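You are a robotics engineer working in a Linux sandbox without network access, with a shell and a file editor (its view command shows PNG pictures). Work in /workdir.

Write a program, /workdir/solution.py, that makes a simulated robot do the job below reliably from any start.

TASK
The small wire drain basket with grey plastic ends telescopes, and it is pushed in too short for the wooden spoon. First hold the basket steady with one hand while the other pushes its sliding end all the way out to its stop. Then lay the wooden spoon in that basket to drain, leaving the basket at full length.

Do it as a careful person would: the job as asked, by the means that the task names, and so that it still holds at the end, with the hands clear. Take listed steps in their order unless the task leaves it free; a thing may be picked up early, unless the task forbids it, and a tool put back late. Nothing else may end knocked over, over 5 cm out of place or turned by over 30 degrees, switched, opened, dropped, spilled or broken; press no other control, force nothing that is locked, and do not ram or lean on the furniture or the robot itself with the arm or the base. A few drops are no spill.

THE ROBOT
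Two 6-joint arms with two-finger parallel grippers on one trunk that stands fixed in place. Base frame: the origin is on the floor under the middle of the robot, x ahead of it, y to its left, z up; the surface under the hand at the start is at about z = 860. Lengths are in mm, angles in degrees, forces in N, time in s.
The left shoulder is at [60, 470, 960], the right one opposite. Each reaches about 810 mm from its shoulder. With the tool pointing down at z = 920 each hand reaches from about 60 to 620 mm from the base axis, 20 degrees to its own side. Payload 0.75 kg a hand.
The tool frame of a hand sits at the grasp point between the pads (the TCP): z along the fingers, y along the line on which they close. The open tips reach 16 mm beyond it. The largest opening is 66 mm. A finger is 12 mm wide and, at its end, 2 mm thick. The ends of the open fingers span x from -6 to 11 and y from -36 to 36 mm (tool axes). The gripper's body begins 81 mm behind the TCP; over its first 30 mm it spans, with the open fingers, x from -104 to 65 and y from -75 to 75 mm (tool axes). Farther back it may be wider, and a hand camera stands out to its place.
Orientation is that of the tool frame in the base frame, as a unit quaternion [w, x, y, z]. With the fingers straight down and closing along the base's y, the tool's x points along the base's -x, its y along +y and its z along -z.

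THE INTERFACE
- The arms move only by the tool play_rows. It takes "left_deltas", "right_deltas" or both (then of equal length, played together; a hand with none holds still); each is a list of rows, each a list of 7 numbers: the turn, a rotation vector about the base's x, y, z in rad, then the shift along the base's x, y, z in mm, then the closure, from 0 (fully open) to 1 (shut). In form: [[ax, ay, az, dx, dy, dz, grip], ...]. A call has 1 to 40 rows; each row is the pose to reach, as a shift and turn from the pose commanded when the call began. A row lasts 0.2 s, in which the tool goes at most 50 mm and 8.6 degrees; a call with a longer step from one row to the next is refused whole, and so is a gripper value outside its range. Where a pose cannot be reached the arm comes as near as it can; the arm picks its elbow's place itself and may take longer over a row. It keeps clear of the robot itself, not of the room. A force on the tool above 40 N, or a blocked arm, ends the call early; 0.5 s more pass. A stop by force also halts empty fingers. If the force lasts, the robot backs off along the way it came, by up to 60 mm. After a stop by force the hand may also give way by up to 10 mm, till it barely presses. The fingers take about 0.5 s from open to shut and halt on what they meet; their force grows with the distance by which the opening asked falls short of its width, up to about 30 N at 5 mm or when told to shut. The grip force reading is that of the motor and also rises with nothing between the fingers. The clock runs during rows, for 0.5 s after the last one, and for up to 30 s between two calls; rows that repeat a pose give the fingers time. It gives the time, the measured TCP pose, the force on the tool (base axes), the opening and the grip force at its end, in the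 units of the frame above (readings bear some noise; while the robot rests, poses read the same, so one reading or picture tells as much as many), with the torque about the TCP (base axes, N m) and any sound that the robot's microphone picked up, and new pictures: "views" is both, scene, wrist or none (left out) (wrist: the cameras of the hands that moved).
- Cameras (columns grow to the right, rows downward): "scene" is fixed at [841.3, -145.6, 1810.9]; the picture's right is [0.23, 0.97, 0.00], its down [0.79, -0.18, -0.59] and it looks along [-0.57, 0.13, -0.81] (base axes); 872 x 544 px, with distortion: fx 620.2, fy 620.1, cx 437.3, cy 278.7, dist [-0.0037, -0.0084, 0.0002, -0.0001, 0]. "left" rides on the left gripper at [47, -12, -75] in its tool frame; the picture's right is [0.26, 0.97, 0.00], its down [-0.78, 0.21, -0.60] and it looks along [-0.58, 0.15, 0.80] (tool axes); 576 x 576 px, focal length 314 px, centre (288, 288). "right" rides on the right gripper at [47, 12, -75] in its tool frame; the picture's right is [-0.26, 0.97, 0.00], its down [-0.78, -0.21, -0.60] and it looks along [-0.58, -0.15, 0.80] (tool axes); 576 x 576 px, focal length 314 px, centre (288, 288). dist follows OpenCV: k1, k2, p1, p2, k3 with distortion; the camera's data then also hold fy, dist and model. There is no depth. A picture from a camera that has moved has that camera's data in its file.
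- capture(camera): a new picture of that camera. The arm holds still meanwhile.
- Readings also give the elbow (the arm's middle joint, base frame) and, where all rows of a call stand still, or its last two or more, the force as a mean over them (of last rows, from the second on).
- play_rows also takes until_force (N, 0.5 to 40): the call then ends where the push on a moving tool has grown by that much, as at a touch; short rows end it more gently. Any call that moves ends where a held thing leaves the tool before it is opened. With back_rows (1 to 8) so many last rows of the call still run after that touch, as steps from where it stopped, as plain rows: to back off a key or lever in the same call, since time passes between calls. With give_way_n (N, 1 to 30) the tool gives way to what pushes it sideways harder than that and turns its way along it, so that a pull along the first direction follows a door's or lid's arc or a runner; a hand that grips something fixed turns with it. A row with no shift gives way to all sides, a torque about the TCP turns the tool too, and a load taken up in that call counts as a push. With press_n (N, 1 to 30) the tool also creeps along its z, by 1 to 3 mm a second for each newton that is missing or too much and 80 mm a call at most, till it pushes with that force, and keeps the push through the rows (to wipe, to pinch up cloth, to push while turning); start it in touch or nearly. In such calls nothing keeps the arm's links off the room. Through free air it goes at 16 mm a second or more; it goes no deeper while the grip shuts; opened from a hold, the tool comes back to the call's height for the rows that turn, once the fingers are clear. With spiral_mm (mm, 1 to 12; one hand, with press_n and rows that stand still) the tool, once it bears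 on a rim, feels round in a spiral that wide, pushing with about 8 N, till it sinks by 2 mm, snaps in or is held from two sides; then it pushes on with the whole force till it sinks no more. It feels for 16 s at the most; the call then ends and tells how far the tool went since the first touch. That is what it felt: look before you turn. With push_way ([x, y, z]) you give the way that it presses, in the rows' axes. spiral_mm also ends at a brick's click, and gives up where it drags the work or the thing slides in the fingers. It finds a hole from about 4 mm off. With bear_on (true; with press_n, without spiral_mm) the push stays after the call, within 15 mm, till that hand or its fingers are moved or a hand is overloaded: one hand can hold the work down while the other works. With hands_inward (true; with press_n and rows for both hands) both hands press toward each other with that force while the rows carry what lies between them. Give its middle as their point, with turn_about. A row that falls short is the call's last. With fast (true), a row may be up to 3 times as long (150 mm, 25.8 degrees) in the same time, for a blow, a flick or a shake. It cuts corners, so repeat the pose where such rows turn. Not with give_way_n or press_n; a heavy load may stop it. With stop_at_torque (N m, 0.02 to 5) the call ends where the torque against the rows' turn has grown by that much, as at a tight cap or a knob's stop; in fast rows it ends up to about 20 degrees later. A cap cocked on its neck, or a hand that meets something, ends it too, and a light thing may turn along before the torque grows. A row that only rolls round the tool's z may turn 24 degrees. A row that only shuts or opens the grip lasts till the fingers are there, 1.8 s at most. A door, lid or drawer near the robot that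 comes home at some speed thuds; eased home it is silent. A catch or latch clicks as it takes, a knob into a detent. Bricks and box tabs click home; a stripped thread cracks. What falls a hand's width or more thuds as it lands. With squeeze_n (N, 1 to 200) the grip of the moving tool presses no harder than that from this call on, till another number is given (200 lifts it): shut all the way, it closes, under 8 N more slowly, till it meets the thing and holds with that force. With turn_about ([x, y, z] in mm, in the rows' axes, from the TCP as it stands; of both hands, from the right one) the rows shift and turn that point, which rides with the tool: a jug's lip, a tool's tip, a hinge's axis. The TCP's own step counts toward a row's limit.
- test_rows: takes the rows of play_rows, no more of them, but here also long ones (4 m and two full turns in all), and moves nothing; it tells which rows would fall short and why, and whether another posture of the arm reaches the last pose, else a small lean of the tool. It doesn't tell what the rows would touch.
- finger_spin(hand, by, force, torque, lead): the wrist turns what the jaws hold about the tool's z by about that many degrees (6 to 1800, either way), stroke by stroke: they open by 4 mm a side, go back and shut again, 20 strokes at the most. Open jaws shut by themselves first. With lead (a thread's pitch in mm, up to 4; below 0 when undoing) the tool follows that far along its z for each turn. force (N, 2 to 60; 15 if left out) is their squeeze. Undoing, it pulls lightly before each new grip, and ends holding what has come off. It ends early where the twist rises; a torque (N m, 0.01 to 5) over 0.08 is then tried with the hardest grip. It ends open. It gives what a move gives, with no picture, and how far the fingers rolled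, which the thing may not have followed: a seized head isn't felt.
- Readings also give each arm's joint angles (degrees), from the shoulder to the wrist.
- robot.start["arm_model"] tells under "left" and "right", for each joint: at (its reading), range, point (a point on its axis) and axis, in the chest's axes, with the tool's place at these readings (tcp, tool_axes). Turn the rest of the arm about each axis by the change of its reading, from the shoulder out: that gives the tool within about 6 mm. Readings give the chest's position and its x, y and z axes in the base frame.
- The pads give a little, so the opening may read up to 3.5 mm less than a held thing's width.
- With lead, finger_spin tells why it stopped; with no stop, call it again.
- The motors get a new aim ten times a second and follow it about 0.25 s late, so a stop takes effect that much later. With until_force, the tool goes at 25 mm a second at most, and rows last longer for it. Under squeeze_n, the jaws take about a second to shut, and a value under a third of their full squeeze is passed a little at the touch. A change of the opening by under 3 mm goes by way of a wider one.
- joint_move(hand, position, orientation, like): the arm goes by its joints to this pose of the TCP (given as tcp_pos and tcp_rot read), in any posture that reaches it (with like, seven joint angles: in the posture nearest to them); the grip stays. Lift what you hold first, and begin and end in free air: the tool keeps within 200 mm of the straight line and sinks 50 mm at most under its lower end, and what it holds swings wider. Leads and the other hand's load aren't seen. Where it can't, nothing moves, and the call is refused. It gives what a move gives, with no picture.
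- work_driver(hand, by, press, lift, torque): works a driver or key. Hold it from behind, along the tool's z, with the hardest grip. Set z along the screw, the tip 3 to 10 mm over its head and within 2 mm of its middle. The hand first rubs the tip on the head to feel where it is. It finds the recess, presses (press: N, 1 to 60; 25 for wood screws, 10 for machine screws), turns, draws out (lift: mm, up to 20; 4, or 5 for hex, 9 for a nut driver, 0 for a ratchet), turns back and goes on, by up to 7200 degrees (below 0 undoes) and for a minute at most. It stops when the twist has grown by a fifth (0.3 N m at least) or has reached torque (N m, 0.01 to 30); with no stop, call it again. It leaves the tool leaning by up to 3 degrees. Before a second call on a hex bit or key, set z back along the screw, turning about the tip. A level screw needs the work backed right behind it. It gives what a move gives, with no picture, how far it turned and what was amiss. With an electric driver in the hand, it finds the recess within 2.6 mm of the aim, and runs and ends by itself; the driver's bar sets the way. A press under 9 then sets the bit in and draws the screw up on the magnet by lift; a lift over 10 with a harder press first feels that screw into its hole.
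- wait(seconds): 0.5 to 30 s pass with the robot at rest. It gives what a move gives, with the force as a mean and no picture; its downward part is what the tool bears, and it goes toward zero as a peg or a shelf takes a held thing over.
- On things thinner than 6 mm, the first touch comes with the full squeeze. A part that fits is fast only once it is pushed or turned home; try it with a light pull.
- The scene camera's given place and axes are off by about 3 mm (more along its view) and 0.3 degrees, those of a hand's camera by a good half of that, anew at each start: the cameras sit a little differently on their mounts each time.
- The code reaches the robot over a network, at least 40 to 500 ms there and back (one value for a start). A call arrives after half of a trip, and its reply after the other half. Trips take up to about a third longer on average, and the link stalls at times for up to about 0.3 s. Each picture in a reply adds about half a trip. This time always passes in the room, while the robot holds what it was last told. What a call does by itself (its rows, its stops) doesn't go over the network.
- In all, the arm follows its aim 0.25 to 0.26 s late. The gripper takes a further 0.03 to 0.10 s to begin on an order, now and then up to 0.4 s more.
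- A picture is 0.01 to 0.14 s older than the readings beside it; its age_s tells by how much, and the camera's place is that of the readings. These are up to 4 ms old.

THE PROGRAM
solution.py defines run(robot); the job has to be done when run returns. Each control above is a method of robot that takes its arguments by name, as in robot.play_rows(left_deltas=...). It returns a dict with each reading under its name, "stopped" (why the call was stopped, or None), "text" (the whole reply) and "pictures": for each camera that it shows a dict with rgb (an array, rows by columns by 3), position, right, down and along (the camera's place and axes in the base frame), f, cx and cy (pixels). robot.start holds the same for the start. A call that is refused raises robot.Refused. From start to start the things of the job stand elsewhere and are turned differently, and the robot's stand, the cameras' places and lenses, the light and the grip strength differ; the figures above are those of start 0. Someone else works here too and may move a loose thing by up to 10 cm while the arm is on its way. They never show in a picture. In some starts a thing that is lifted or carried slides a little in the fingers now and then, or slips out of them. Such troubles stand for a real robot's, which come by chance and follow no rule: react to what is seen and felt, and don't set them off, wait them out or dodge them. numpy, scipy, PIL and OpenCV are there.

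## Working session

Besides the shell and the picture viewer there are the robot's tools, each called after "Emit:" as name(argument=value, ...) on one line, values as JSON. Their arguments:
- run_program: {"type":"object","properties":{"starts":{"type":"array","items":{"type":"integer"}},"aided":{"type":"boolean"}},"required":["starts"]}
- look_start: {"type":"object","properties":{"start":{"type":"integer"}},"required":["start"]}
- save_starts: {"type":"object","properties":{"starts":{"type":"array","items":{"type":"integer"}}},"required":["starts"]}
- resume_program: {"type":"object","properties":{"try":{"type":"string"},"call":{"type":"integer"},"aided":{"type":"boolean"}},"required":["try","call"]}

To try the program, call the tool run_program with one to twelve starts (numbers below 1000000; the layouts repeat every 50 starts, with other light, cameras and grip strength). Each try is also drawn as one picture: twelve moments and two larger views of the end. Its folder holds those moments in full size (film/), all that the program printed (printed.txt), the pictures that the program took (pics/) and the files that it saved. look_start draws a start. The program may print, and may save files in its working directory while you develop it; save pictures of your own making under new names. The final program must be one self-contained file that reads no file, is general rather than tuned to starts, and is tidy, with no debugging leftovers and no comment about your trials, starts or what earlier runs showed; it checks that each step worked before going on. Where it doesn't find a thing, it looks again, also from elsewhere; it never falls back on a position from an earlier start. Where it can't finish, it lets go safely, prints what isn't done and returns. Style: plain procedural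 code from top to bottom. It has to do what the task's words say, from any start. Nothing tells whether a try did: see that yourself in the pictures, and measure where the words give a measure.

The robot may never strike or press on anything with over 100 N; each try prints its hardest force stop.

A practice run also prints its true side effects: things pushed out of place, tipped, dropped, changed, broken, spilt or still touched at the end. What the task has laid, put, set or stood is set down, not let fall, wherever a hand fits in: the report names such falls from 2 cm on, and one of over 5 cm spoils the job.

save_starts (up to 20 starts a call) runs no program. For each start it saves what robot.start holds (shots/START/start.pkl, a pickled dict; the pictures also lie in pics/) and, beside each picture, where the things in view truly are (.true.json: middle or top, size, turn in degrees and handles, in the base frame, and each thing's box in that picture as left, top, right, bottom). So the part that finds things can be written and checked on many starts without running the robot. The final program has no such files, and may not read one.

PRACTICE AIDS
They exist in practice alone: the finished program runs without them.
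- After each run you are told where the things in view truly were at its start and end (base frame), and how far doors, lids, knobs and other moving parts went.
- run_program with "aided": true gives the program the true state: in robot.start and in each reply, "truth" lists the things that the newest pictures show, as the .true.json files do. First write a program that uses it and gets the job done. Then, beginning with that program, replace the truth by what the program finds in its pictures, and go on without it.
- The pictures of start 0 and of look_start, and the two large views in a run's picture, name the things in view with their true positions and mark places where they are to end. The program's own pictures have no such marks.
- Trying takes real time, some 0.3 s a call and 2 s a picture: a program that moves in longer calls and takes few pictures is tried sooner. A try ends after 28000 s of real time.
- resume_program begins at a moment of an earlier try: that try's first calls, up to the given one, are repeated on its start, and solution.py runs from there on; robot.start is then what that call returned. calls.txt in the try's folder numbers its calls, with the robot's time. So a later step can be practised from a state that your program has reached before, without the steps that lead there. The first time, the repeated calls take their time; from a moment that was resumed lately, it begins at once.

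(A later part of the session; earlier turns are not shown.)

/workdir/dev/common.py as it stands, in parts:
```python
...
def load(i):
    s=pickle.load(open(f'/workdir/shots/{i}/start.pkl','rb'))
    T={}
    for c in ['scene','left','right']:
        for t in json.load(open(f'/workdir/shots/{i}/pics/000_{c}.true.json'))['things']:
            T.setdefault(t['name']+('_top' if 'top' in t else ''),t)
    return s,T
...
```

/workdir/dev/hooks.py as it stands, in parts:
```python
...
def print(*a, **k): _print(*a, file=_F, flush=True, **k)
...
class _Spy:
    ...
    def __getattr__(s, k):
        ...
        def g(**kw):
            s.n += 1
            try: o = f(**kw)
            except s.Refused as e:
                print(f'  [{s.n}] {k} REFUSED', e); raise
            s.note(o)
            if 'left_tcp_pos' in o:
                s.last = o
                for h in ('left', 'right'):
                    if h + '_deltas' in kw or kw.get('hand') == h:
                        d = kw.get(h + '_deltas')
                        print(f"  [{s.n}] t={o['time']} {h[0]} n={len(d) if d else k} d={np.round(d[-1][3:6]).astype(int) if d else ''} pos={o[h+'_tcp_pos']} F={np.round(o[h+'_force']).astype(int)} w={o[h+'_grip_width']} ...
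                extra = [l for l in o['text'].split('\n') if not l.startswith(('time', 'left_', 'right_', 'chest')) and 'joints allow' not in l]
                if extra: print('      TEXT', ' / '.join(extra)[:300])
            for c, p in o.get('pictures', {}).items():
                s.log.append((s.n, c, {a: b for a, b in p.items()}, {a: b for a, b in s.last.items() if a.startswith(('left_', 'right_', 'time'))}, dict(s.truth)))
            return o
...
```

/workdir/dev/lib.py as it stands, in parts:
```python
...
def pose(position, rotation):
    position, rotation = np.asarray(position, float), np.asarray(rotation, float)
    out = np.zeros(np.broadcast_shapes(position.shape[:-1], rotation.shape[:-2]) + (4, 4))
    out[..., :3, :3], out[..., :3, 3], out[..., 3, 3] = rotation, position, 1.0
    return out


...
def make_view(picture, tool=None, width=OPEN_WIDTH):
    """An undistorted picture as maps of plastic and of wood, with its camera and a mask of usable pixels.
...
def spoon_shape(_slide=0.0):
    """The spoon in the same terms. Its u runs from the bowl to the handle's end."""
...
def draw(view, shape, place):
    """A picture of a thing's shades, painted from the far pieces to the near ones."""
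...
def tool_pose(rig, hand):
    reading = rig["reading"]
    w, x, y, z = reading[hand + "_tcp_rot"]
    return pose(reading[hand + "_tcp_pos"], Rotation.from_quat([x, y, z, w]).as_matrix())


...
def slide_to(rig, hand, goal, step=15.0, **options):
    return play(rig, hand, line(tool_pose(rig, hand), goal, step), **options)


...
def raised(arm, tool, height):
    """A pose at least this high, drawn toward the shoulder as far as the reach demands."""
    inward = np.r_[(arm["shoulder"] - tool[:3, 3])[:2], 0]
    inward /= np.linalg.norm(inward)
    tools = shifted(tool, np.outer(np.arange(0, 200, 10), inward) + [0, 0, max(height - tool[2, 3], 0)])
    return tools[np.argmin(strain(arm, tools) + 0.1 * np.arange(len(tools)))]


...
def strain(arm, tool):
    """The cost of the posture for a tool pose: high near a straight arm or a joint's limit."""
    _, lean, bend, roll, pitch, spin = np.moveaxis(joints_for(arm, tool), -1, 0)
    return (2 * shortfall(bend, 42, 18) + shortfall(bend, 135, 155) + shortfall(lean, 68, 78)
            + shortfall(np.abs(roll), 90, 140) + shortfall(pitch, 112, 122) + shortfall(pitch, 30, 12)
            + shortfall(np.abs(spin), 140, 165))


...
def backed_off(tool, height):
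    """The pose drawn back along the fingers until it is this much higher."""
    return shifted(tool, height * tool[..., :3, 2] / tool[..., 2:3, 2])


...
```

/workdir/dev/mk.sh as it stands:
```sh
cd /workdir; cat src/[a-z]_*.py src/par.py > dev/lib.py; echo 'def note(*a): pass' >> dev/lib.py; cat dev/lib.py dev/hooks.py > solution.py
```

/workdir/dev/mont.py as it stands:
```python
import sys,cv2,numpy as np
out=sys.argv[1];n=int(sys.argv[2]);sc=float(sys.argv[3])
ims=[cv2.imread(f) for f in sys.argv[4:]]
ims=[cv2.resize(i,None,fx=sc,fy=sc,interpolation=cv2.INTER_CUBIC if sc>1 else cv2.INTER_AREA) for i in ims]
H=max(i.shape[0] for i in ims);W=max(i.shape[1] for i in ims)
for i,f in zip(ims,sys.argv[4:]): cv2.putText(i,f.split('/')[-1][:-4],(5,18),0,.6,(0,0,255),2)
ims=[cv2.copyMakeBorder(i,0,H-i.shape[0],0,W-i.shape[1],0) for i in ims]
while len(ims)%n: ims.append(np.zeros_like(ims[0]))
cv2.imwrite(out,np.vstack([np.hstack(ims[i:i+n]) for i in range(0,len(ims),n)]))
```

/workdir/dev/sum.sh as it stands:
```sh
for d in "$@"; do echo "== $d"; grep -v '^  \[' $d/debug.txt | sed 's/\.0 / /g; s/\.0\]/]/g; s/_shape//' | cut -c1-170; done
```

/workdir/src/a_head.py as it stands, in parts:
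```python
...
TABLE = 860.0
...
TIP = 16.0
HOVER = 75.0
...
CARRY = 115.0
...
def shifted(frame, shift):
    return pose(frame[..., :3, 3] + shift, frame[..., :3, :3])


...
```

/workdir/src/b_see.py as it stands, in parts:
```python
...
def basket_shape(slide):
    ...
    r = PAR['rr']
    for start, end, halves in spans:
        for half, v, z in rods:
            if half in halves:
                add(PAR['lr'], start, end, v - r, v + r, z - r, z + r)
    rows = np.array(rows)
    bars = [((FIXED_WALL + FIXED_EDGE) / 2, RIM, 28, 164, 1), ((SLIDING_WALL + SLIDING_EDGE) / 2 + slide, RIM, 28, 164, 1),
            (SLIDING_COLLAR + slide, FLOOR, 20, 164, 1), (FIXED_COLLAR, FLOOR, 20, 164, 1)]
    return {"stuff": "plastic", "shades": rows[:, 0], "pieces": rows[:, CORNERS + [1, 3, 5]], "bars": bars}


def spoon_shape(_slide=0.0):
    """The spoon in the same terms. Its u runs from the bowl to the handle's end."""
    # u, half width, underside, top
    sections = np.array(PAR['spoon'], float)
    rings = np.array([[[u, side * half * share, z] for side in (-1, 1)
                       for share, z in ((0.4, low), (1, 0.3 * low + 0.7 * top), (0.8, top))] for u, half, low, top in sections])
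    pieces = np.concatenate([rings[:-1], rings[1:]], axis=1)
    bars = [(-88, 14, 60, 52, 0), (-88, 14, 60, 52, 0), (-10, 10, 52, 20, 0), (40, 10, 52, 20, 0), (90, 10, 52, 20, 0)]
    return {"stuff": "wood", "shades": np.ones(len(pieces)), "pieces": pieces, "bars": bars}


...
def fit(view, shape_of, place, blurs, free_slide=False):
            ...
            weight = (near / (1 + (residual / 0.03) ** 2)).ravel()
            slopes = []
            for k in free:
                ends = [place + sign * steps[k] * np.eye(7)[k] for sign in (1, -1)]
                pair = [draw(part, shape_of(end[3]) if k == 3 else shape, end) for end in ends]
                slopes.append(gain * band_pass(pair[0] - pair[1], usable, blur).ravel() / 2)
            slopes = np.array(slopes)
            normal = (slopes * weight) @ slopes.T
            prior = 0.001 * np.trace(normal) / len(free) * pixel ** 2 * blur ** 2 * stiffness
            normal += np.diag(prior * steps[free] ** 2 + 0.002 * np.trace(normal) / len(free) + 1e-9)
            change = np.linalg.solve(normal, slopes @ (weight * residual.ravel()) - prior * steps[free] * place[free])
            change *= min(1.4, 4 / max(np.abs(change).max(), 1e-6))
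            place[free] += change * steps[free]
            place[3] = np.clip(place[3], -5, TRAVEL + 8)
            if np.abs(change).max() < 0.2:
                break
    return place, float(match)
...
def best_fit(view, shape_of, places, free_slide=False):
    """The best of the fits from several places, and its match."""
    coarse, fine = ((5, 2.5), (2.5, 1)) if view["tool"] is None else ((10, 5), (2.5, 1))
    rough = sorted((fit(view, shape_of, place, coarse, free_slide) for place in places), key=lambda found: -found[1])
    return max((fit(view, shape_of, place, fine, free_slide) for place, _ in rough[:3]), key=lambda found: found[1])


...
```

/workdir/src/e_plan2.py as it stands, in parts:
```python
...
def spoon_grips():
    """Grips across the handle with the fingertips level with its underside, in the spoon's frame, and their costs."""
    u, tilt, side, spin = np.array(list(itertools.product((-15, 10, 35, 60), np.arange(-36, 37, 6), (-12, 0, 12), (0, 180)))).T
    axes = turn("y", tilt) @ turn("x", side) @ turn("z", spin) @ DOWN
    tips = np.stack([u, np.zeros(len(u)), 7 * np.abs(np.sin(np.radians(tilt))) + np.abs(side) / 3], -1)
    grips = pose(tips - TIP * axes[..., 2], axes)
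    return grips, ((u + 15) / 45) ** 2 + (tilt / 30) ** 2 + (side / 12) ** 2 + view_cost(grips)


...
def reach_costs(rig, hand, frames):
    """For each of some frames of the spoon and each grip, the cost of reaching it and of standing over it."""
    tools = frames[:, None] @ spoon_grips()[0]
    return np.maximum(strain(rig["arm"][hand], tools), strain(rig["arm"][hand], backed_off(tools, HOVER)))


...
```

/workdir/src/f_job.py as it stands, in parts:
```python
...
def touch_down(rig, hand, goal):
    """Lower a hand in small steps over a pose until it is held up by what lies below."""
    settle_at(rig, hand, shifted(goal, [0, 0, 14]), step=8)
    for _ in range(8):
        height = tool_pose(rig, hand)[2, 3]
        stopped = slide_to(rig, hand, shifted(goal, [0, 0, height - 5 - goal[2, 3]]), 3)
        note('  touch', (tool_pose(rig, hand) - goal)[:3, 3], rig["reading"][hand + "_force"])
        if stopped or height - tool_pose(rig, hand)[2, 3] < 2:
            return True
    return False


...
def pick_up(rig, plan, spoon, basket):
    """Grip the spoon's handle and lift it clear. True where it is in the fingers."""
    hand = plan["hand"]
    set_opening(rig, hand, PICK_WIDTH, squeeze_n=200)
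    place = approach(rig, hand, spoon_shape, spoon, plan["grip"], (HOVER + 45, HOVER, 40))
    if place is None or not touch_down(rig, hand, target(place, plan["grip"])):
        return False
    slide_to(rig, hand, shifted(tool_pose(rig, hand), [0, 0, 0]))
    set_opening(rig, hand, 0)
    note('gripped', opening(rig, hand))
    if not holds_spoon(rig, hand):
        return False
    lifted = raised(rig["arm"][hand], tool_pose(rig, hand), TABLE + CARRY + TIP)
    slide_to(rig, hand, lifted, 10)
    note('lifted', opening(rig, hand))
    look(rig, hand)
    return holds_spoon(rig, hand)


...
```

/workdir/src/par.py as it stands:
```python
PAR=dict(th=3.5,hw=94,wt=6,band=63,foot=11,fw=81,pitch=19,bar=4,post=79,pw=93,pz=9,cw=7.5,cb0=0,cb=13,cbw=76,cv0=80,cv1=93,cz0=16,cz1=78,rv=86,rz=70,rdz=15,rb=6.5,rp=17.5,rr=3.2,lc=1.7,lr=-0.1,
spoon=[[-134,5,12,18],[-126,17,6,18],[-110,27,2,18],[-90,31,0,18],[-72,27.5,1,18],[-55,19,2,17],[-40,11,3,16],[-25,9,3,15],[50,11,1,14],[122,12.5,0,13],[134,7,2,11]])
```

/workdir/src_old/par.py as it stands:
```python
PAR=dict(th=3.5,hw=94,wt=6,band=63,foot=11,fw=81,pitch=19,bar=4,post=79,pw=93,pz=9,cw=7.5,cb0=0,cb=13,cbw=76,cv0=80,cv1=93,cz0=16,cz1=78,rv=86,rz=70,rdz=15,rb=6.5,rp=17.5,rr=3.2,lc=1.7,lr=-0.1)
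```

View /workdir/runs/007_start0/film.png

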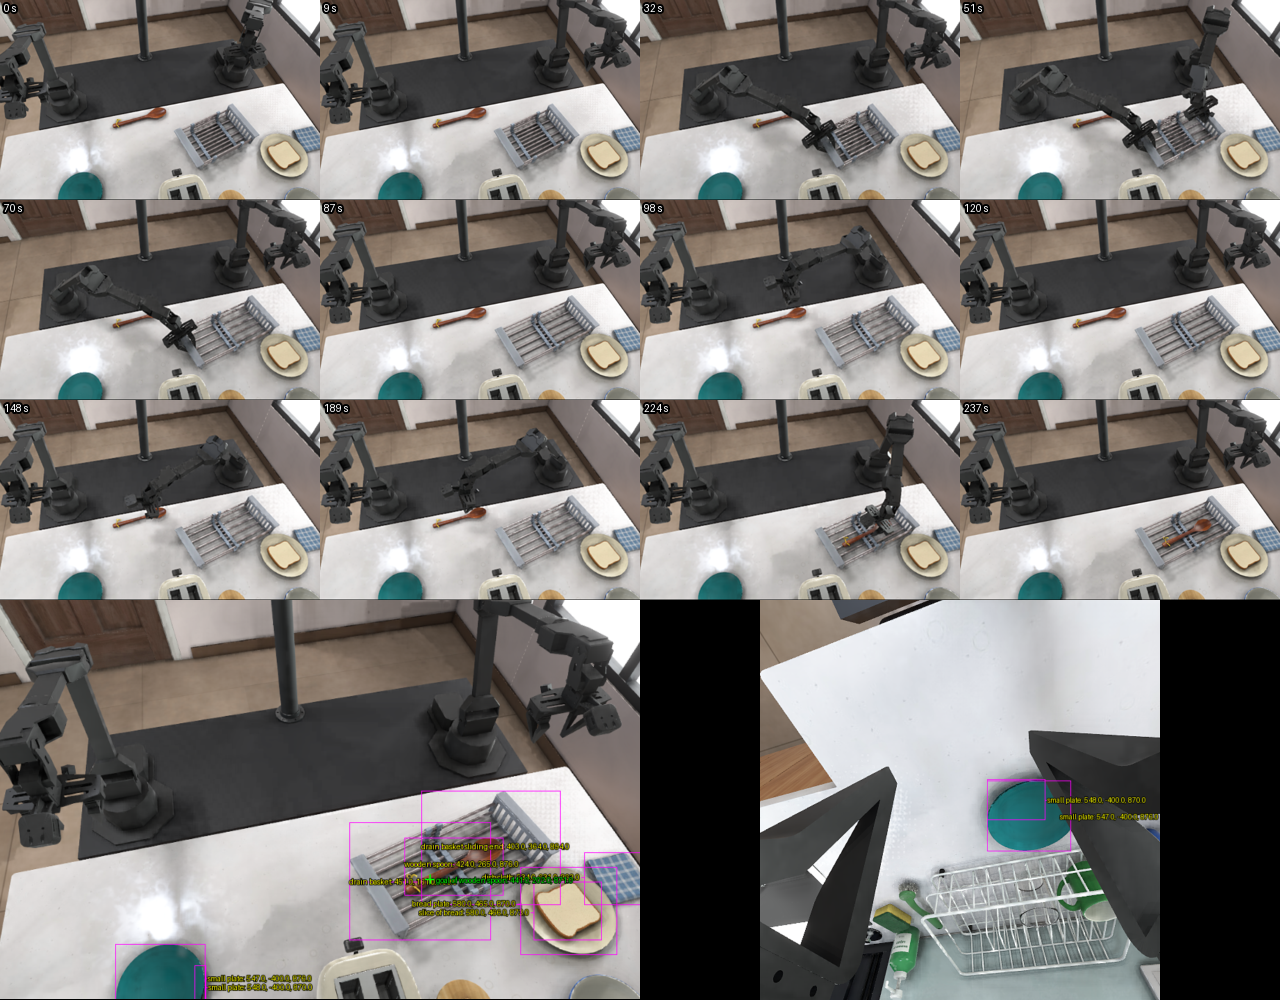

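```bash
cd /workdir; sed -i "s/and 'joints allow' not in l/and 'joints allow' not in l and 'stops so far' not in l/" dev/hooks.py; cat > dev/views.py <<'E'
import sys,glob; sys.path.insert(0,'dev')
from common import *
from lib import *
np.set_printoptions(suppress=True,linewidth=200)
def toolof(r,h):
    w,x,y,z=r[h+'_tcp_rot'];return pose(r[h+'_tcp_pos'],Rotation.from_quat([x,y,z,w]).as_matrix())
def entries(run):
    L=pickle.load(open(run+'/log.pkl','rb'));N=pickle.load(open(run+'/notes.pkl','rb'));D={}
    for i,a in N:
        if a[0]=='locate': D[i]=dict(kind=a[2][:-6],place=a[3],match=a[4])
        elif a[0]=='  again': D[i].update(place=a[1],match=a[2])
        else: D[i]=dict(kind='scene_'+a[0][5:],place=a[1],match=a[2])
    out=[]
    for i,(n,c,p,r,t) in enumerate(L):
        e=D.get(i,dict(kind='other'));e.update(run=run,n=n,cam=c,pic=p,read=r,truth=t);out.append(e)
    return out
def rgbof(e): return cv2.imdecode(e['pic']['rgb'],1)
def viewof(e):
    p={**e['pic'],'rgb':rgbof(e)};c=e['cam']
    return make_view(p) if c=='scene' else make_view(p,toolof(e['read'],c),e['read'][c+'_grip_width'])
def overlay(e,V,shape,place):
    im=rgbof(e)[...,::-1].copy();d=cv2.resize(draw(V,shape,place),im.shape[1::-1])
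    cs,_=cv2.findContours((d>0.5).astype(np.uint8),cv2.RETR_LIST,cv2.CHAIN_APPROX_NONE);cv2.drawContours(im,cs,-1,(0,255,0),1);return im
def sheet(ims,n,sc,f='dev/m0.png'):
    ims=[cv2.resize(i,None,fx=sc,fy=sc,interpolation=cv2.INTER_AREA) for i in ims]
    while len(ims)%n: ims.append(0*ims[0])
    cv2.imwrite(f,np.vstack([np.hstack(ims[i:i+n]) for i in range(0,len(ims),n)]))
def heat(e,V,stuff):
    a,u=V[stuff];g=np.clip(a/0.2*255+ (60 if stuff=='plastic' else 0),0,255).astype(np.uint8);im=np.dstack([g,g,g]);im[u==0]=(90,0,0);return cv2.resize(im,rgbof(e).shape[1::-1])
E
cat > dev/t1.py <<'E'
from views import *
E=[e for r in ('runs/007_start0','runs/007_start23') for e in entries(r) if e['kind']=='spoon']
print(len(E));ims=[];hs=[]
for e in [E[k] for k in (0,4,6,10)]:
    V=viewof(e);ims.append(overlay(e,V,spoon_shape(),e['place']));hs.append(heat(e,V,'wood'));print(e['place'].round(1),toolof(e['read'],e['cam'])[:3,3])
sheet(ims+hs,4,.66)
E
python dev/t1.py; sh dev/sum.sh runs/007_start23 | grep -v TEXT | tail -n +24 | cut -c1-120 | head -50
```

```text
20
[ 299.4 -107.3  -85.4    0.   -20.3    0.5   15.7] [248.3 -67.2 996.4]
[ 247.9 -108.1  -85.8    0.   -14.5    3.4   -5. ] [266.7 -74.4 935.2]
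[ 267.5 -108.2  -85.1    0.   -15.4    4.6   11.2] [259.1 -84.  899.2]
[239.7 -69.2 -87.    0.  -17.7   1.    9.5] [ 252.7 -146.6  897.9]
locate right basket [437.3 47 -133.4 -1.7 2.7 -5.6 0.1] 0.65 
  again [449.9 28.2 -133.5 -1.7 -1.3 -2.1 0.1] 0.69 
  push -7.61 5.39 4.68  | B440,26,-132,101 S229,123,869,-102,0
  push -3.53 4.07 4.82  | B440,26,-132,104 S229,123,869,-102,0
  push 1.34 4.87 5.04  | B439,26,-132,110 S229,123,869,-102,0
  push 1.94 0.61 9.43  | B436,23,-132,110 S229,123,869,-102,0
find_basket [430.7 18.8 -132.3 107.8 0 0 0] 0.80  | B437,24,-132,110 S229,123,869,-102,0
find_spoon [227.5 117.5 -102.4 0 0 0 0] 0.88 
move right 0.72 True [13.3 0 17.1] [-0.2 0 -1] [98 0 11] 
locate right spoon [253.1 108.8 -102.1 0 -45.3 11 3.6] 0.91 
  again [247.1 107.8 -102.3 0 -48.7 11.4 1.4] 0.91 
locate right spoon [290 200.6 -99.7 0 -10.4 3.6 10.4] 0.69  | B437,24,-132,110 S275,196,869,-99,0
  again [289.4 201.1 -99.7 0 -13 3.8 8.4] 0.69 
released 
find_basket [430.7 18.8 -132.3 107.7 0 0 0] 0.80 
find_spoon [272.7 189.2 -100.1 0 0 0 0] 0.91 
move left 2.63 True [-18.3 0 17.1] [0.2 0 -1] [86 -12 11] 
locate left spoon [276 135.2 -100.2 0 -20.1 26.3 -1.9] 0.95 
  again [276 135.2 -100.2 0 -20.1 26.3 -1.9] 0.95 
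released 
find_basket [430.7 18.9 -132.3 107.8 0 0 0] 0.80 
find_spoon [272.8 189.2 -100.2 0 0 0 0] 0.91 
move left 2.63 True [-18.3 0 17.1] [0.2 0 -1] [86 -12 11] 
locate left spoon [277.2 136.6 -100 0 -22.1 25.8 -1.5] 0.95 
  again [272.3 137 -100.4 0 -22.3 25.6 -3.2] 0.95 
released 
find_basket [430.7 18.8 -132.3 107.7 0 0 0] 0.80 
find_spoon [272.8 189.1 -100.1 0 0 0 0] 0.91 
move left 2.63 True [-18.3 0 17.1] [0.2 0 -1] [86 -12 11] 
locate left spoon [258.7 139.4 -101.5 0 -21.5 24.5 -7.8] 0.94 
  again [263.6 138.7 -101.1 0 -21.7 24.8 -6.1] 0.94 
released 
find_basket [430.7 18.9 -132.3 107.7 0 0 0] 0.80 
find_spoon [272.7 189.1 -100.2 0 0 0 0] 0.91 
move left 2.63 True [-18.3 0 17.1] [0.2 0 -1] [86 -12 11] 
locate left spoon [263.3 143.7 -101.1 0 -22.2 23 -6.3] 0.95 
  again [263.1 140.2 -101 0 -21.9 24.3 -6.4] 0.95 
released 
find_basket [430.7 18.8 -132.3 107.8 0 0 0] 0.80 
find_spoon [272.7 189.1 -100.2 0 0 0 0] 0.91 
move left 2.63 True [-18.3 0 17.1] [0.2 0 -1] [86 -12 11] 
locate left spoon [265 140.9 -101 0 -22.7 24 -5.7] 0.95 
  again [256.2 145.1 -101.6 0 -23 22.4 -8.8] 0.95 
released 
find_basket [430.7 18.8 -132.3 107.8 0 0 0] 0.80 
find_spoon [272.8 189.2 -100.2 0 0 0 0] 0.91 
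move left 2.63 True [-18.3 0 17.1] [0.2 0 -1] [86 -12 11] 
locate left spoon [258 137.8 -101.5 0 -21.6 25.2 -8.1] 0.94 
  again [273.8 137.5 -100.3 0 -22.2 25.2 -2.6] 0.95 
released 
```

View /workdir/dev/m0.png

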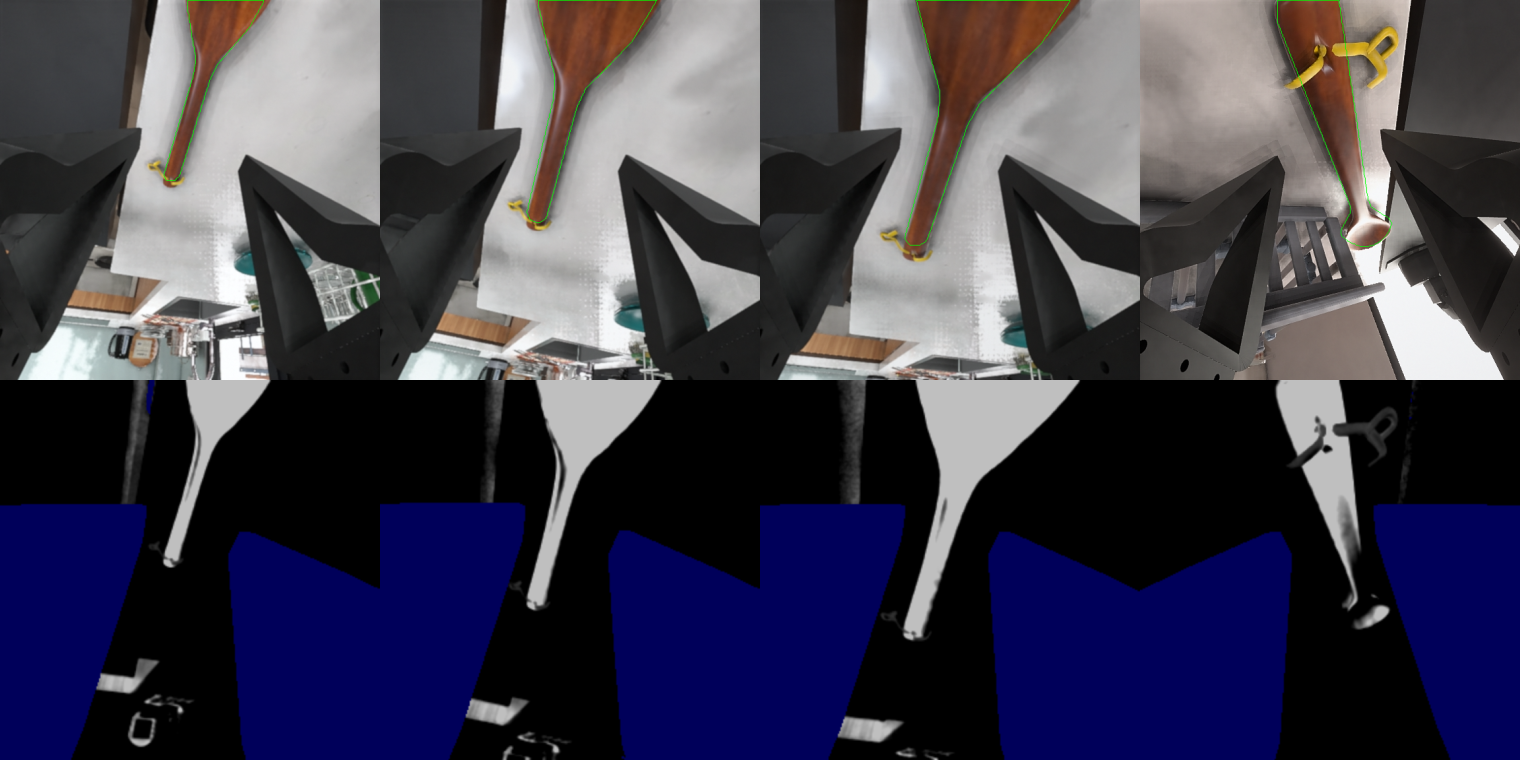

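```bash
cd /workdir; python - <<'E'
def rep(f,*pairs):
    s=open(f).read()
    for a,b in pairs:
        assert a in s,a
        s=s.replace(a,b)
    open(f,'w').write(s)
rep('src/b_see.py',
 ('"bars": bars}\n\n\ndef spoon_shape','"bars": bars, "trust": PAR["tb"]}\n\n\ndef spoon_shape'),
 ('"pieces": pieces, "bars": bars}','"pieces": pieces, "bars": bars, "trust": PAR["ts"]}'),
 ('prior = 0.001 * np.trace(normal) / len(free) * pixel ** 2 * blur ** 2 * stiffness','prior = shape["trust"] * np.trace(normal) / len(free) * stiffness / steps[0] ** 2'),
)
rep('src/par.py',('PAR=dict(','PAR=dict(tb=0.002,ts=0.5,'))
rep('src/e_plan2.py',
 ('(-15, 10, 35, 60)','(-20, -5, 10, 25)'),
 ('((u + 15) / 45) ** 2','((u + 20) / 28) ** 2'),
 ('strain(rig["arm"][hand], backed_off(tools, HOVER)))','strain(rig["arm"][hand], shifted(tools, [0, 0, HOVER])))'),
)
rep('src/f_job.py',
 ('shifted(goal, [0, 0, 14]), step=8)\n    for _ in range(8):','shifted(goal, [0, 0, 18]), step=8)\n    for _ in range(10):'),
 ('''    lifted = raised(rig["arm"][hand], tool_pose(rig, hand), TABLE + CARRY + TIP)
    slide_to(rig, hand, lifted, 10)
''','''    slide_to(rig, hand, shifted(tool_pose(rig, hand), [0, 0, HOVER + 10]), 10)
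'''),
 ('    slide_to(rig, hand, shifted(tool_pose(rig, hand), [0, 0, 0]))\n',''),
)
E
sh dev/mk.sh; cat > dev/t2.py <<'E'
from views import *
E=[e for r in ('runs/007_start0','runs/007_start23') for e in entries(r)]
for kind,sh,key,vals in (('spoon',spoon_shape,'ts',(0.05,0.5,3)),('basket',basket_shape,'tb',(0.002,0.02))):
  for e in [e for e in E if e['kind']==kind][:14]:
    V=viewof(e);t=e['truth']['wooden spoon' if kind=='spoon' else 'drain basket'];p0=np.array([*t['centre'][:2],t['yaw'],e['place'][3],0,0,0]);o=''
    for v in vals:
        PAR[key]=v;p,m=best_fit(V,sh,[p0]);o+=f"{(p-p0)[[0,1,2,4,5,6]].round().astype(int)} {m:.2f}".ljust(34)
    print(e['cam'][0],round(toolof(e['read'],e['cam'])[2,3]),o)
E
OMP_NUM_THREADS=1 python dev/t2.py
```

```text
l 996 [ 40  13  -1 -27  -3  10] 0.89    [ 14  11  -1 -17   1   2] 0.87    [ 9 14  0 -4  2  0] 0.83          
l 995 [ 35   6  -1 -26   0   9] 0.89    [ 16   8  -1 -15   2   2] 0.87    [10 14  0 -4  2  1] 0.84          
l 924 [  0   0  -1 -16   4  -6] 0.77    [  6   6   0 -13   2  -3] 0.76    [ 8 11 -1 -5  2 -1] 0.72          
l 940 [ 24   5   0 -12   4   7] 0.84    [ 17   8   0 -11   3   2] 0.83    [13 13  0 -6  2  1] 0.79          
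l 935 [ 17   5  -1 -16   3   5] 0.77    [10  8 -1 -9  3  0] 0.78          [ 9 11  0 -6  2 -1] 0.75          
l 937 [ 20   5   0 -11   6   5] 0.82    [ 15   8   0 -10   4   2] 0.81    [11 13  0 -6  2  0] 0.77          
l 899 [ 15   2   0 -21   4   3] 0.76    [ 11   6   0 -14   3  -1] 0.74    [12 11  0 -6  1  0] 0.68          
r 996 [ 26  -5   0 -22   3   7] 0.84    [ 18  -4   0 -17   2   5] 0.82    [ 8 -1 -1 -7  0  1] 0.78          
r 969 [  7  -3  -1 -31   4   3] 0.76    [  0  -1  -1 -19   1   0] 0.74    [-1 -1  0 -7 -1 -2] 0.71          
r 917 [ 19  -3   0 -17   1  15] 0.68    [  4  -2   0 -16   2   2] 0.68    [  3  -1  -1 -10   0   0] 0.63    
r 898 [  9  -4   0 -18   1  11] 0.69    [  1  -5   0 -13   1   0] 0.69    [  1  -4   0 -10   1  -1] 0.67    
r 996 [ 11  -9  -1 -42   9  -1] 0.91    [ 16  -4  -1 -23   5   2] 0.87    [ 8 -2 -2 -6  1  1] 0.78          
r 900 [ 12   6  -1 -17   4   5] 0.69    [ 10   4  -1 -11   2   4] 0.69    [ 5  2 -1 -7  1  1] 0.66          
l 995 [ -2 -51  -2 -22  23  -3] 0.95    [  7  -8  -1 -13   6   0] 0.86    [ 6  4 -1 -4  1  0] 0.81          
r 1044 [-8  9  1  0  2 -2] 0.81          [-8  9  1  0  2 -2] 0.81          
r 998 [-10   9   1   0   2  -3] 0.77    [-10   9   1   0   2  -3] 0.77    
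r 970 [-10   9   1   1   2  -2] 0.78    [-10   9   1   1   2  -3] 0.78    
l 1030 [ 8  7  1 -1  1  3] 0.77          [ 7  7  1 -1  1  2] 0.77          
l 985 [ 4  6  1 -2  2  1] 0.69          [ 4  6  1 -2  2  1] 0.69          
l 991 [ 0  8  0 -9 -2  2] 0.75          [ 0  8  0 -9 -2  2] 0.75          
l 1038 [ 1  0  0 -5  0 -2] 0.78          [ 1  0  0 -5  0 -2] 0.78          
l 990 [ 1  0 -1 -7 -1 -2] 0.67          [ 1  0 -1 -7 -1 -2] 0.67          
l 958 [ 1 -1 -1 -6 -1 -2] 0.59          [ 1 -1 -1 -6 -1 -2] 0.59          
r 1032 [-12  22  -3   3  -2   2] 0.67    [-13  24  -3   3  -3   2] 0.67    
r 986 [ 6 -2 -3 -1 -2  0] 0.69          [ 6 -2 -3 -1 -2  0] 0.69          
```

```bash
cd /workdir; sed -i 's/tb=0.002,ts=0.5/tb=0.02,ts=3/' src/par.py; sh dev/mk.sh
```

```text
(no output)
```

Emit:
run_program(starts=[2,15,19,22,26,36], aided=true)

```text
start 2: the program ran to its end; ended at 741 s after 326 calls; force stops 6, the hardest at 40 N; side effects: none; picture: runs/008_start2/film.png
truly, at the start (base frame, mm): drain basket middle [421.0, 67.0, 900.0], turned 2.0 degrees; drain basket sliding end middle [520.0, 70.0, 894.0], slid to -0.0 (shut 0.0, open 110.0); wooden spoon middle [295.0, -188.0, 869.0], turned -90.0 degrees; drain basket top [463.0, 68.0, 871.0], turned 2.0 degrees; toaster cancel button middle [605.0, -100.0, 898.0], slid to -0.0 (shut 0.0, open 2.0); toaster browning dial middle [601.0, -160.0, 898.0], turned to 100.0 degrees (shut 0.0, open 250.0); slice of bread middle [580.0, 366.0, 873.0]; bread plate middle [580.0, 365.0, 870.0], turned 180.0 degrees
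truly, at the end (base frame, mm): drain basket middle [420.0, 90.0, 900.0], turned -9.0 degrees; drain basket sliding end middle [618.0, 59.0, 894.0], slid to 101.1 (shut 0.0, open 110.0); wooden spoon middle [295.0, -188.0, 869.0], turned -90.0 degrees; drain basket top [462.0, 84.0, 871.0], turned -9.0 degrees; small plate middle [547.0, -500.0, 876.0], turned -160.0 degrees; small plate middle [548.0, -500.0, 870.0], turned 180.0 degrees; slice of bread middle [580.0, 366.0, 873.0]; bread plate middle [580.0, 365.0, 870.0], turned 180.0 degrees
truly, parts that move: drain basket sliding end slides from 0 (shut) to 110 (open) mm: -0 at the start, -0 to 101.6 on the way, 101.1 at the end; toaster cancel button slides from 0 (shut) to 2 (open) mm: -0 at the start, -0 to -0 on the way, -0 at the end; toaster browning dial turns from 0 (shut) to 250 (open) degrees: 100 at the start, 100 to 100 on the way, 100 at the end; tea drawer slides from 0 (shut) to 420 (open) mm: 0 at the start, 0 to 0 on the way, 0 at the end; toaster lever slides from 0 (shut) to 76 (open) mm: -0 at the start, -0 to -0 on the way, -0 at the end

start 15: the program ran to its end; ended at 369 s after 191 calls; force stops 0; side effects: drain basket was pushed out of place; picture: runs/008_start15/film.png
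truly, at the start (base frame, mm): drain basket middle [511.0, 55.0, 900.0], turned 176.0 degrees; drain basket sliding end middle [412.0, 62.0, 894.0], slid to -0.0 (shut 0.0, open 110.0); wooden spoon middle [326.0, -164.0, 869.0], turned -90.0 degrees; drain basket top [469.0, 58.0, 871.0], turned 176.0 degrees; toaster browning dial middle [652.0, -110.0, 898.0], turned to 100.0 degrees (shut 0.0, open 250.0)
truly, at the end (base frame, mm): drain basket middle [550.0, 121.0, 900.0], turned -175.0 degrees; drain basket sliding end middle [451.0, 113.0, 894.0], slid to 0.2 (shut 0.0, open 110.0); wooden spoon middle [349.0, -244.0, 869.0], turned -90.0 degrees; drain basket top [507.0, 118.0, 871.0], turned -175.0 degrees; small plate middle [597.0, -450.0, 876.0], turned -160.0 degrees; small plate middle [598.0, -450.0, 870.0], turned 180.0 degrees; dishcloth middle [584.0, 581.0, 863.0]; slice of bread middle [630.0, 416.0, 873.0]; bread plate middle [630.0, 415.0, 870.0], turned 180.0 degrees
truly, parts that move: drain basket sliding end slides from 0 (shut) to 110 (open) mm: -0 at the start, -0 to 0.3 on the way, 0.2 at the end; toaster browning dial turns from 0 (shut) to 250 (open) degrees: 100 at the start, 100 to 100 on the way, 100 at the end; tea drawer slides from 0 (shut) to 420 (open) mm: 0 at the start, 0 to 0 on the way, 0 at the end; toaster cancel button slides from 0 (shut) to 2 (open) mm: -0 at the start, -0 to -0 on the way, -0 at the end; toaster lever slides from 0 (shut) to 76 (open) mm: -0 at the start, -0 to -0 on the way, -0 at the end; cup drawer slides from 0 (shut) to 420 (open) mm: 0 at the start, 0 to 0 on the way, 0 at the end

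start 19: the program ran to its end; ended at 404 s after 203 calls; force stops 5, the hardest at 42 N; side effects: none; picture: runs/008_start19/film.png
truly, at the start (base frame, mm): drain basket middle [411.0, 96.0, 900.0], turned -32.0 degrees; drain basket sliding end middle [495.0, 43.0, 894.0], slid to -0.0 (shut 0.0, open 110.0); wooden spoon middle [285.0, -213.0, 869.0], turned -44.0 degrees; drain basket top [447.0, 73.0, 871.0], turned -32.0 degrees; toaster browning dial middle [601.0, -160.0, 898.0], turned to 100.0 degrees (shut 0.0, open 250.0); toaster cancel button middle [605.0, -100.0, 898.0], slid to -0.0 (shut 0.0, open 2.0); toaster lever middle [711.0, -130.0, 986.0], slid to -0.0 (shut 0.0, open 76.0)
truly, at the end (base frame, mm): drain basket middle [378.0, 92.0, 900.0], turned -29.0 degrees; drain basket sliding end middle [560.0, -11.0, 894.0], slid to 110.0 (shut 0.0, open 110.0); wooden spoon middle [460.0, 37.0, 877.0], turned -29.0 degrees; drain basket top [415.0, 71.0, 871.0], turned -29.0 degrees; small plate middle [547.0, -500.0, 876.0], turned -160.0 degrees; small plate middle [548.0, -500.0, 870.0], turned 180.0 degrees; bread plate middle [580.0, 365.0, 870.0], turned 180.0 degrees
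truly, parts that move: drain basket sliding end slides from 0 (shut) to 110 (open) mm: -0 at the start, -0.5 to 110 on the way, 110 at the end; toaster browning dial turns from 0 (shut) to 250 (open) degrees: 100 at the start, 100 to 100 on the way, 100 at the end; toaster cancel button slides from 0 (shut) to 2 (open) mm: -0 at the start, -0 to -0 on the way, -0 at the end; toaster lever slides from 0 (shut) to 76 (open) mm: -0 at the start, -0 to -0 on the way, -0 at the end; tea drawer slides from 0 (shut) to 420 (open) mm: 0 at the start, 0 to 0 on the way, 0 at the end

start 22: the program ran to its end; ended at 182 s after 81 calls; force stops 0; side effects: none; picture: runs/008_start22/film.png
truly, at the start (base frame, mm): drain basket middle [501.0, 263.0, 900.0], turned 17.0 degrees; drain basket sliding end middle [596.0, 292.0, 894.0], slid to -0.0 (shut 0.0, open 110.0); wooden spoon middle [291.0, -115.0, 869.0], turned -85.0 degrees; drain basket top [542.0, 275.0, 871.0], turned 17.0 degrees; small plate middle [597.0, -350.0, 876.0], turned -160.0 degrees; small plate middle [598.0, -350.0, 870.0], turned 180.0 degrees
truly, at the end (base frame, mm): drain basket middle [508.0, 260.0, 900.0], turned 17.0 degrees; drain basket sliding end middle [708.0, 322.0, 894.0], slid to 110.0 (shut 0.0, open 110.0); wooden spoon middle [603.0, 281.0, 878.0], turned 18.0 degrees; drain basket top [548.0, 272.0, 871.0], turned 17.0 degrees; small plate middle [597.0, -350.0, 876.0], turned -160.0 degrees; small plate middle [598.0, -350.0, 870.0], turned 180.0 degrees; slice of bread middle [630.0, 516.0, 873.0]; bread plate middle [630.0, 515.0, 870.0], turned 180.0 degrees; dishcloth middle [584.0, 681.0, 863.0]
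truly, parts that move: drain basket sliding end slides from 0 (shut) to 110 (open) mm: -0 at the start, -0.1 to 110 on the way, 110 at the end; toaster browning dial turns from 0 (shut) to 250 (open) degrees: 100 at the start, 100 to 100 on the way, 100 at the end; toaster cancel button slides from 0 (shut) to 2 (open) mm: -0 at the start, -0 to -0 on the way, -0 at the end; tea drawer slides from 0 (shut) to 420 (open) mm: 0 at the start, 0 to 0 on the way, 0 at the end; toaster lever slides from 0 (shut) to 76 (open) mm: -0 at the start, -0 to -0 on the way, -0 at the end; cutlery drawer slides from 0 (shut) to 420 (open) mm: 0 at the start, 0 to 0 on the way, 0 at the end

start 26: the program ran to its end; ended at 383 s after 213 calls; force stops 0; side effects: none; picture: runs/008_start26/film.png
truly, at the start (base frame, mm): drain basket middle [476.0, 100.0, 900.0], turned 128.0 degrees; drain basket sliding end middle [415.0, 179.0, 894.0], slid to -0.0 (shut 0.0, open 110.0); wooden spoon middle [333.0, -238.0, 869.0], turned -102.0 degrees; drain basket top [450.0, 134.0, 871.0], turned 128.0 degrees; slice of bread middle [630.0, 416.0, 873.0]; bread plate middle [630.0, 415.0, 870.0], turned 180.0 degrees; small plate middle [597.0, -450.0, 876.0], turned -160.0 degrees; small plate middle [598.0, -450.0, 870.0], turned 180.0 degrees; dishcloth middle [584.0, 581.0, 863.0]
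truly, at the end (base frame, mm): drain basket middle [426.0, 64.0, 900.0], turned 115.0 degrees; drain basket sliding end middle [336.0, 253.0, 894.0], slid to 110.0 (shut 0.0, open 110.0); wooden spoon middle [372.0, -188.0, 869.0], turned -66.0 degrees; drain basket top [408.0, 103.0, 871.0], turned 115.0 degrees; small plate middle [597.0, -450.0, 876.0], turned -160.0 degrees; small plate middle [598.0, -450.0, 870.0], turned 180.0 degrees; dishcloth middle [584.0, 581.0, 863.0]; slice of bread middle [630.0, 416.0, 873.0]; bread plate middle [630.0, 415.0, 870.0], turned 180.0 degrees
truly, parts that move: drain basket sliding end slides from 0 (shut) to 110 (open) mm: -0 at the start, -1.5 to 110 on the way, 110 at the end; toaster browning dial turns from 0 (shut) to 250 (open) degrees: 100 at the start, 100 to 100 on the way, 100 at the end; toaster lever slides from 0 (shut) to 76 (open) mm: -0 at the start, -0 to -0 on the way, -0 at the end; toaster cancel button slides from 0 (shut) to 2 (open) mm: -0 at the start, -0 to -0 on the way, -0 at the end

start 36: the program ran to its end; ended at 157 s after 80 calls; force stops 0; side effects: none; picture: runs/008_start36/film.png
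truly, at the start (base frame, mm): drain basket middle [510.0, 117.0, 900.0], turned -90.0 degrees; drain basket sliding end middle [510.0, 18.0, 894.0], slid to -0.0 (shut 0.0, open 110.0); wooden spoon middle [347.0, -108.0, 869.0], turned -99.0 degrees; drain basket top [510.0, 75.0, 871.0], turned -90.0 degrees
truly, at the end (base frame, mm): drain basket middle [510.0, 117.0, 900.0], turned -89.0 degrees; drain basket sliding end middle [512.0, -92.0, 894.0], slid to 110.0 (shut 0.0, open 110.0); wooden spoon middle [520.0, 20.0, 879.0], turned -80.0 degrees; drain basket top [511.0, 74.0, 871.0], turned -89.0 degrees; small plate middle [597.0, -400.0, 876.0], turned -160.0 degrees; small plate middle [598.0, -400.0, 870.0], turned 180.0 degrees; slice of bread middle [630.0, 466.0, 873.0]; bread plate middle [630.0, 465.0, 870.0], turned 180.0 degrees; dishcloth middle [584.0, 630.0, 863.0]
truly, parts that move: drain basket sliding end slides from 0 (shut) to 110 (open) mm: -0 at the start, -0.1 to 110 on the way, 110 at the end; toaster cancel button slides from 0 (shut) to 2 (open) mm: -0 at the start, -0 to -0 on the way, -0 at the end; toaster browning dial turns from 0 (shut) to 250 (open) degrees: 100 at the start, 100 to 100 on the way, 100 at the end; toaster lever slides from 0 (shut) to 76 (open) mm: -0 at the start, -0 to -0 on the way, -0 at the end; tea drawer slides from 0 (shut) to 420 (open) mm: 0 at the start, 0 to 0 on the way, 0 at the end
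```

```bash
cd /workdir; sh dev/sum.sh runs/008_start2 | cut -c1-140 | head -48;  sh dev/sum.sh runs/008_start15 | cut -c1-140 | head -42
```

```text
== runs/008_start2
find_basket [421.5 61.4 1.8 -0.1 0 0 0] 0.71  | B421,67,2,-0 S295,-188,869,-90,0
find_spoon [300.5 -193.5 -89.5 0 0 0 0] 0.86 
extend right 6.19 26 15 
locate right basket [418.7 73.8 1.5 -0.1 -8.5 2.8 -0.3] 0.86 
locate right basket [419.2 73.1 1.3 -0.1 -7.6 3.2 -0.2] 0.83 
locate right basket [419.7 73.7 1.3 -0.1 -7.5 3.1 -0.2] 0.78 
locate left basket [401.3 71 -3 -0.1 -9 6 -4.7] 0.86  | B406,65,1,0 S295,-188,869,-90,0
locate left basket [403.2 74.8 -2.7 -0.1 -7.9 5.9 -5.8] 0.78 
  push -9.37 4.30 4.80  | B410,60,0,89 S295,-188,869,-90,0
  push -3.39 5.99 4.79  | B410,61,0,96 S295,-188,869,-90,0
      TEXT stopped in row 3 (left hand): the force on the tool passed its limit at 40 N (the readings are from after the stop); the commande
  push 1.41 4.80 4.68  | B410,62,1,101 S295,-188,869,-90,0
find_basket [409.4 55.7 0.4 101.2 0 0 0] 0.66  | B409,62,1,101 S295,-188,869,-90,0
find_spoon [300.4 -193.3 -89.4 0 0 0 0] 0.86 
extend right 4.80 26 0 
locate right basket [407.8 67.3 0.5 101.2 -7 2.8 -0.4] 0.83 
locate right basket [392.8 109.1 -7.3 101.2 -4.7 2.9 -0.3] 0.80  | B395,103,-7,101 S295,-188,869,-90,0
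  again [392.8 109.1 -7.3 101.2 -4.7 2.9 -0.3] 0.80 
find_basket [394.8 97.5 -6.6 101.1 0 0 0] 0.71 
find_spoon [300.6 -192 -89.6 0 0 0 0] 0.90 
extend right 2.75 26 0 
locate right basket [393.1 109.1 -7.1 101.1 -8 2.9 -0.4] 0.84 
locate right basket [393.5 109.2 -7.2 101.1 -4.2 2.5 -0.1] 0.86 
locate right basket [394 109.7 -7.2 101.1 -3.7 2.1 -0.1] 0.84 
locate left basket [400.7 113.8 -11.5 101.1 0.3 6.8 -1.7] 0.85  | B397,103,-7,101 S295,-188,869,-90,0
locate left basket [403 120.7 -11.7 101.1 -1.6 6 -1.4] 0.81 
  push -8.95 0.62 5.18  | B402,101,-7,101 S295,-188,869,-90,0
find_basket [402.5 95.6 -7.2 100.7 0 0 0] 0.70 
find_spoon [300.5 -192.7 -89.5 0 0 0 0] 0.90 
extend right 3.49 26 0 
locate right basket [400.7 107.1 -7.7 100.7 -7.5 2.9 -0.4] 0.84 
locate right basket [401.4 107.3 -7.7 100.7 -4.4 2.4 -0.2] 0.86 
locate right basket [401.2 107.1 -7.5 100.7 -3.5 2.3 -0.1] 0.85 
locate left basket [408.3 113.6 -12.3 100.7 0.2 6.6 -1.4] 0.85  | B403,101,-7,101 S295,-188,869,-90,0
locate left basket [408.2 119.3 -12.4 100.7 -2.1 5.8 -1.8] 0.80 
  push -7.91 0.36 4.76  | B408,99,-8,101 S295,-188,869,-90,0
find_basket [408.3 93.4 -7.6 100.7 0 0 0] 0.70 
find_spoon [300.4 -192.8 -89.4 0 0 0 0] 0.90 
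extend right 4.47 26 15 
locate right basket [406.3 104.8 -8.2 100.7 -6.8 3.2 -0.5] 0.84 
locate right basket [406.8 104.8 -8.2 100.7 -4.5 2.6 -0.1] 0.85 
locate right basket [407.4 105.7 -8.2 100.7 -3.6 2.2 -0.2] 0.84 
locate left basket [399.7 107.5 -12.7 100.7 1.2 7 -1.6] 0.84  | B395,97,-8,101 S295,-188,869,-90,0
locate left basket [400.2 115.4 -13.1 100.7 -1.7 6.1 -1.7] 0.79 
  push -8.61 0.13 4.72  | B398,95,-8,101 S295,-188,869,-90,0
find_basket [394.2 90.5 -8.1 101.5 0 0 0] 0.71  | B394,96,-8,102 S295,-188,869,-90,0
find_spoon [300.6 -192.1 -89.5 0 0 0 0] 0.90 
== runs/008_start15
find_basket [508.6 53.9 175.9 0 0 0 0] 0.81  | B511,55,176,-0 S326,-164,869,-90,0
find_spoon [328.3 -162.8 -90 0 0 0 0] 0.88 
move right 6.41 False [-20 0 16] [0 0 -1] [353.3 -240 860] 
locate right spoon [334.8 -159.1 -91 0 -3.3 0.5 0.6] 0.80 
locate right spoon [331.7 -160.5 -90.9 0 -4.9 1.9 0.3] 0.73 
locate right spoon [330.2 -158.3 -90.8 0 -4.6 2 0.2] 0.65 
  touch [0.3 0.3 12.1] [1.7 1.3 6.5] 
  touch [0.2 -1.3 6.2] [-1.9 -2.9 3.6] 
  touch [0.8 -0.5 6] [-1.3 -3 14.8] 
gripped 16.20  | B511,55,176,-0 S331,-164,869,-91,0
lifted 16.20  | B511,55,176,-0 S324,-165,946,-91,2
  touch [0.2 0.5 13.2] [1.3 1.7 5.7]  | B511,55,176,-0 S349,-244,883,-90,2
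  touch [0.2 -1.2 7.8] [2.2 0.6 6.4]  | B511,55,176,-0 S349,-246,877,-90,2
  touch [-0.6 0 2.2] [-0.6 -1.9 7.2]  | B511,55,176,-0 S348,-245,872,-90,2
  touch [0.2 0.9 0.6] [-0.4 -0.2 14.2]  | B511,55,176,-0 S349,-244,869,-90,1
released  | B511,55,176,-0 S349,-244,869,-90,0
find_basket [508.6 53.9 175.8 0 0 0 0] 0.82 
find_spoon [351.3 -242.9 -89.9 0 0 0 0] 0.85 
extend left 5.48 0 0 
locate left basket [500.4 52.1 174.4 0 1.1 1.5 -4.9] 0.83 
locate left basket [522.1 62.3 187.7 0 2.2 3.8 -0.5] 0.54  | B517,112,-172,0 S349,-244,869,-90,0
  again [505.9 103.3 -173.7 0 4.2 2.9 -5.6] 0.87 
find_basket [514.5 109.5 188 0 0 0 0] 0.82 
find_spoon [351.3 -243 -89.9 0 0 0 0] 0.85 
extend left 4.60 66.00 0 
locate left basket [505.8 108.1 185.8 0 1.7 2.6 -5.6] 0.85 
locate left basket [506.6 108.5 184.9 0 3.1 1.2 -5.1] 0.81 
locate left basket [506.3 102.6 186.8 0 5.1 3.7 -5.8] 0.84 
find_basket [517.3 109.7 187.6 0 0 0 0] 0.83  | B520,112,-172,-0 S349,-244,869,-90,0
find_spoon [351.4 -243 -89.9 0 0 0 0] 0.85 
extend left 4.62 66.00 0 
locate left basket [509.3 108.6 185.5 0 1.7 2.5 -5.5] 0.84 
locate left basket [509.5 108.7 184.8 0 3 1.5 -5.1] 0.82 
locate left basket [509.7 104 186.3 0 4.5 3.3 -5.4] 0.84 
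find_basket [522.3 109.6 186.9 0 0 0 0] 0.83  | B525,112,-173,-0 S349,-244,869,-90,0
find_spoon [351.3 -243 -89.9 0 0 0 0] 0.85 
extend left 4.72 66.00 0 
locate left basket [517.1 106.3 185.5 0 2.2 2.3 -4.7] 0.82 
locate left basket [516.9 106.4 184.7 0 3 1.5 -4.3] 0.78 
locate left basket [515.8 108 184.4 0 3 1.7 -4.4] 0.73 
find_basket [528 110.8 186 0.1 0 0 0] 0.83  | B531,113,-174,0 S349,-244,869,-90,0
```

```bash
cd /workdir; python dev/mont.py dev/m0.png 2 0.8 $(ls runs/008_start2/film/* | sed -n 3p)  $(ls runs/008_start2/film/* | sed -n 5p) $(ls runs/008_start15/film/* | sed -n 5p) $(ls runs/008_start15/film/* | sed -n 7p); ls runs/008_start2/film
```

```text
00_0s.png
01_38s.png
02_90s.png
03_125s.png
04_188s.png
05_274s.png
06_350s.png
07_460s.png
08_511s.png
09_592s.png
10_663s.png
11_741s.png
```

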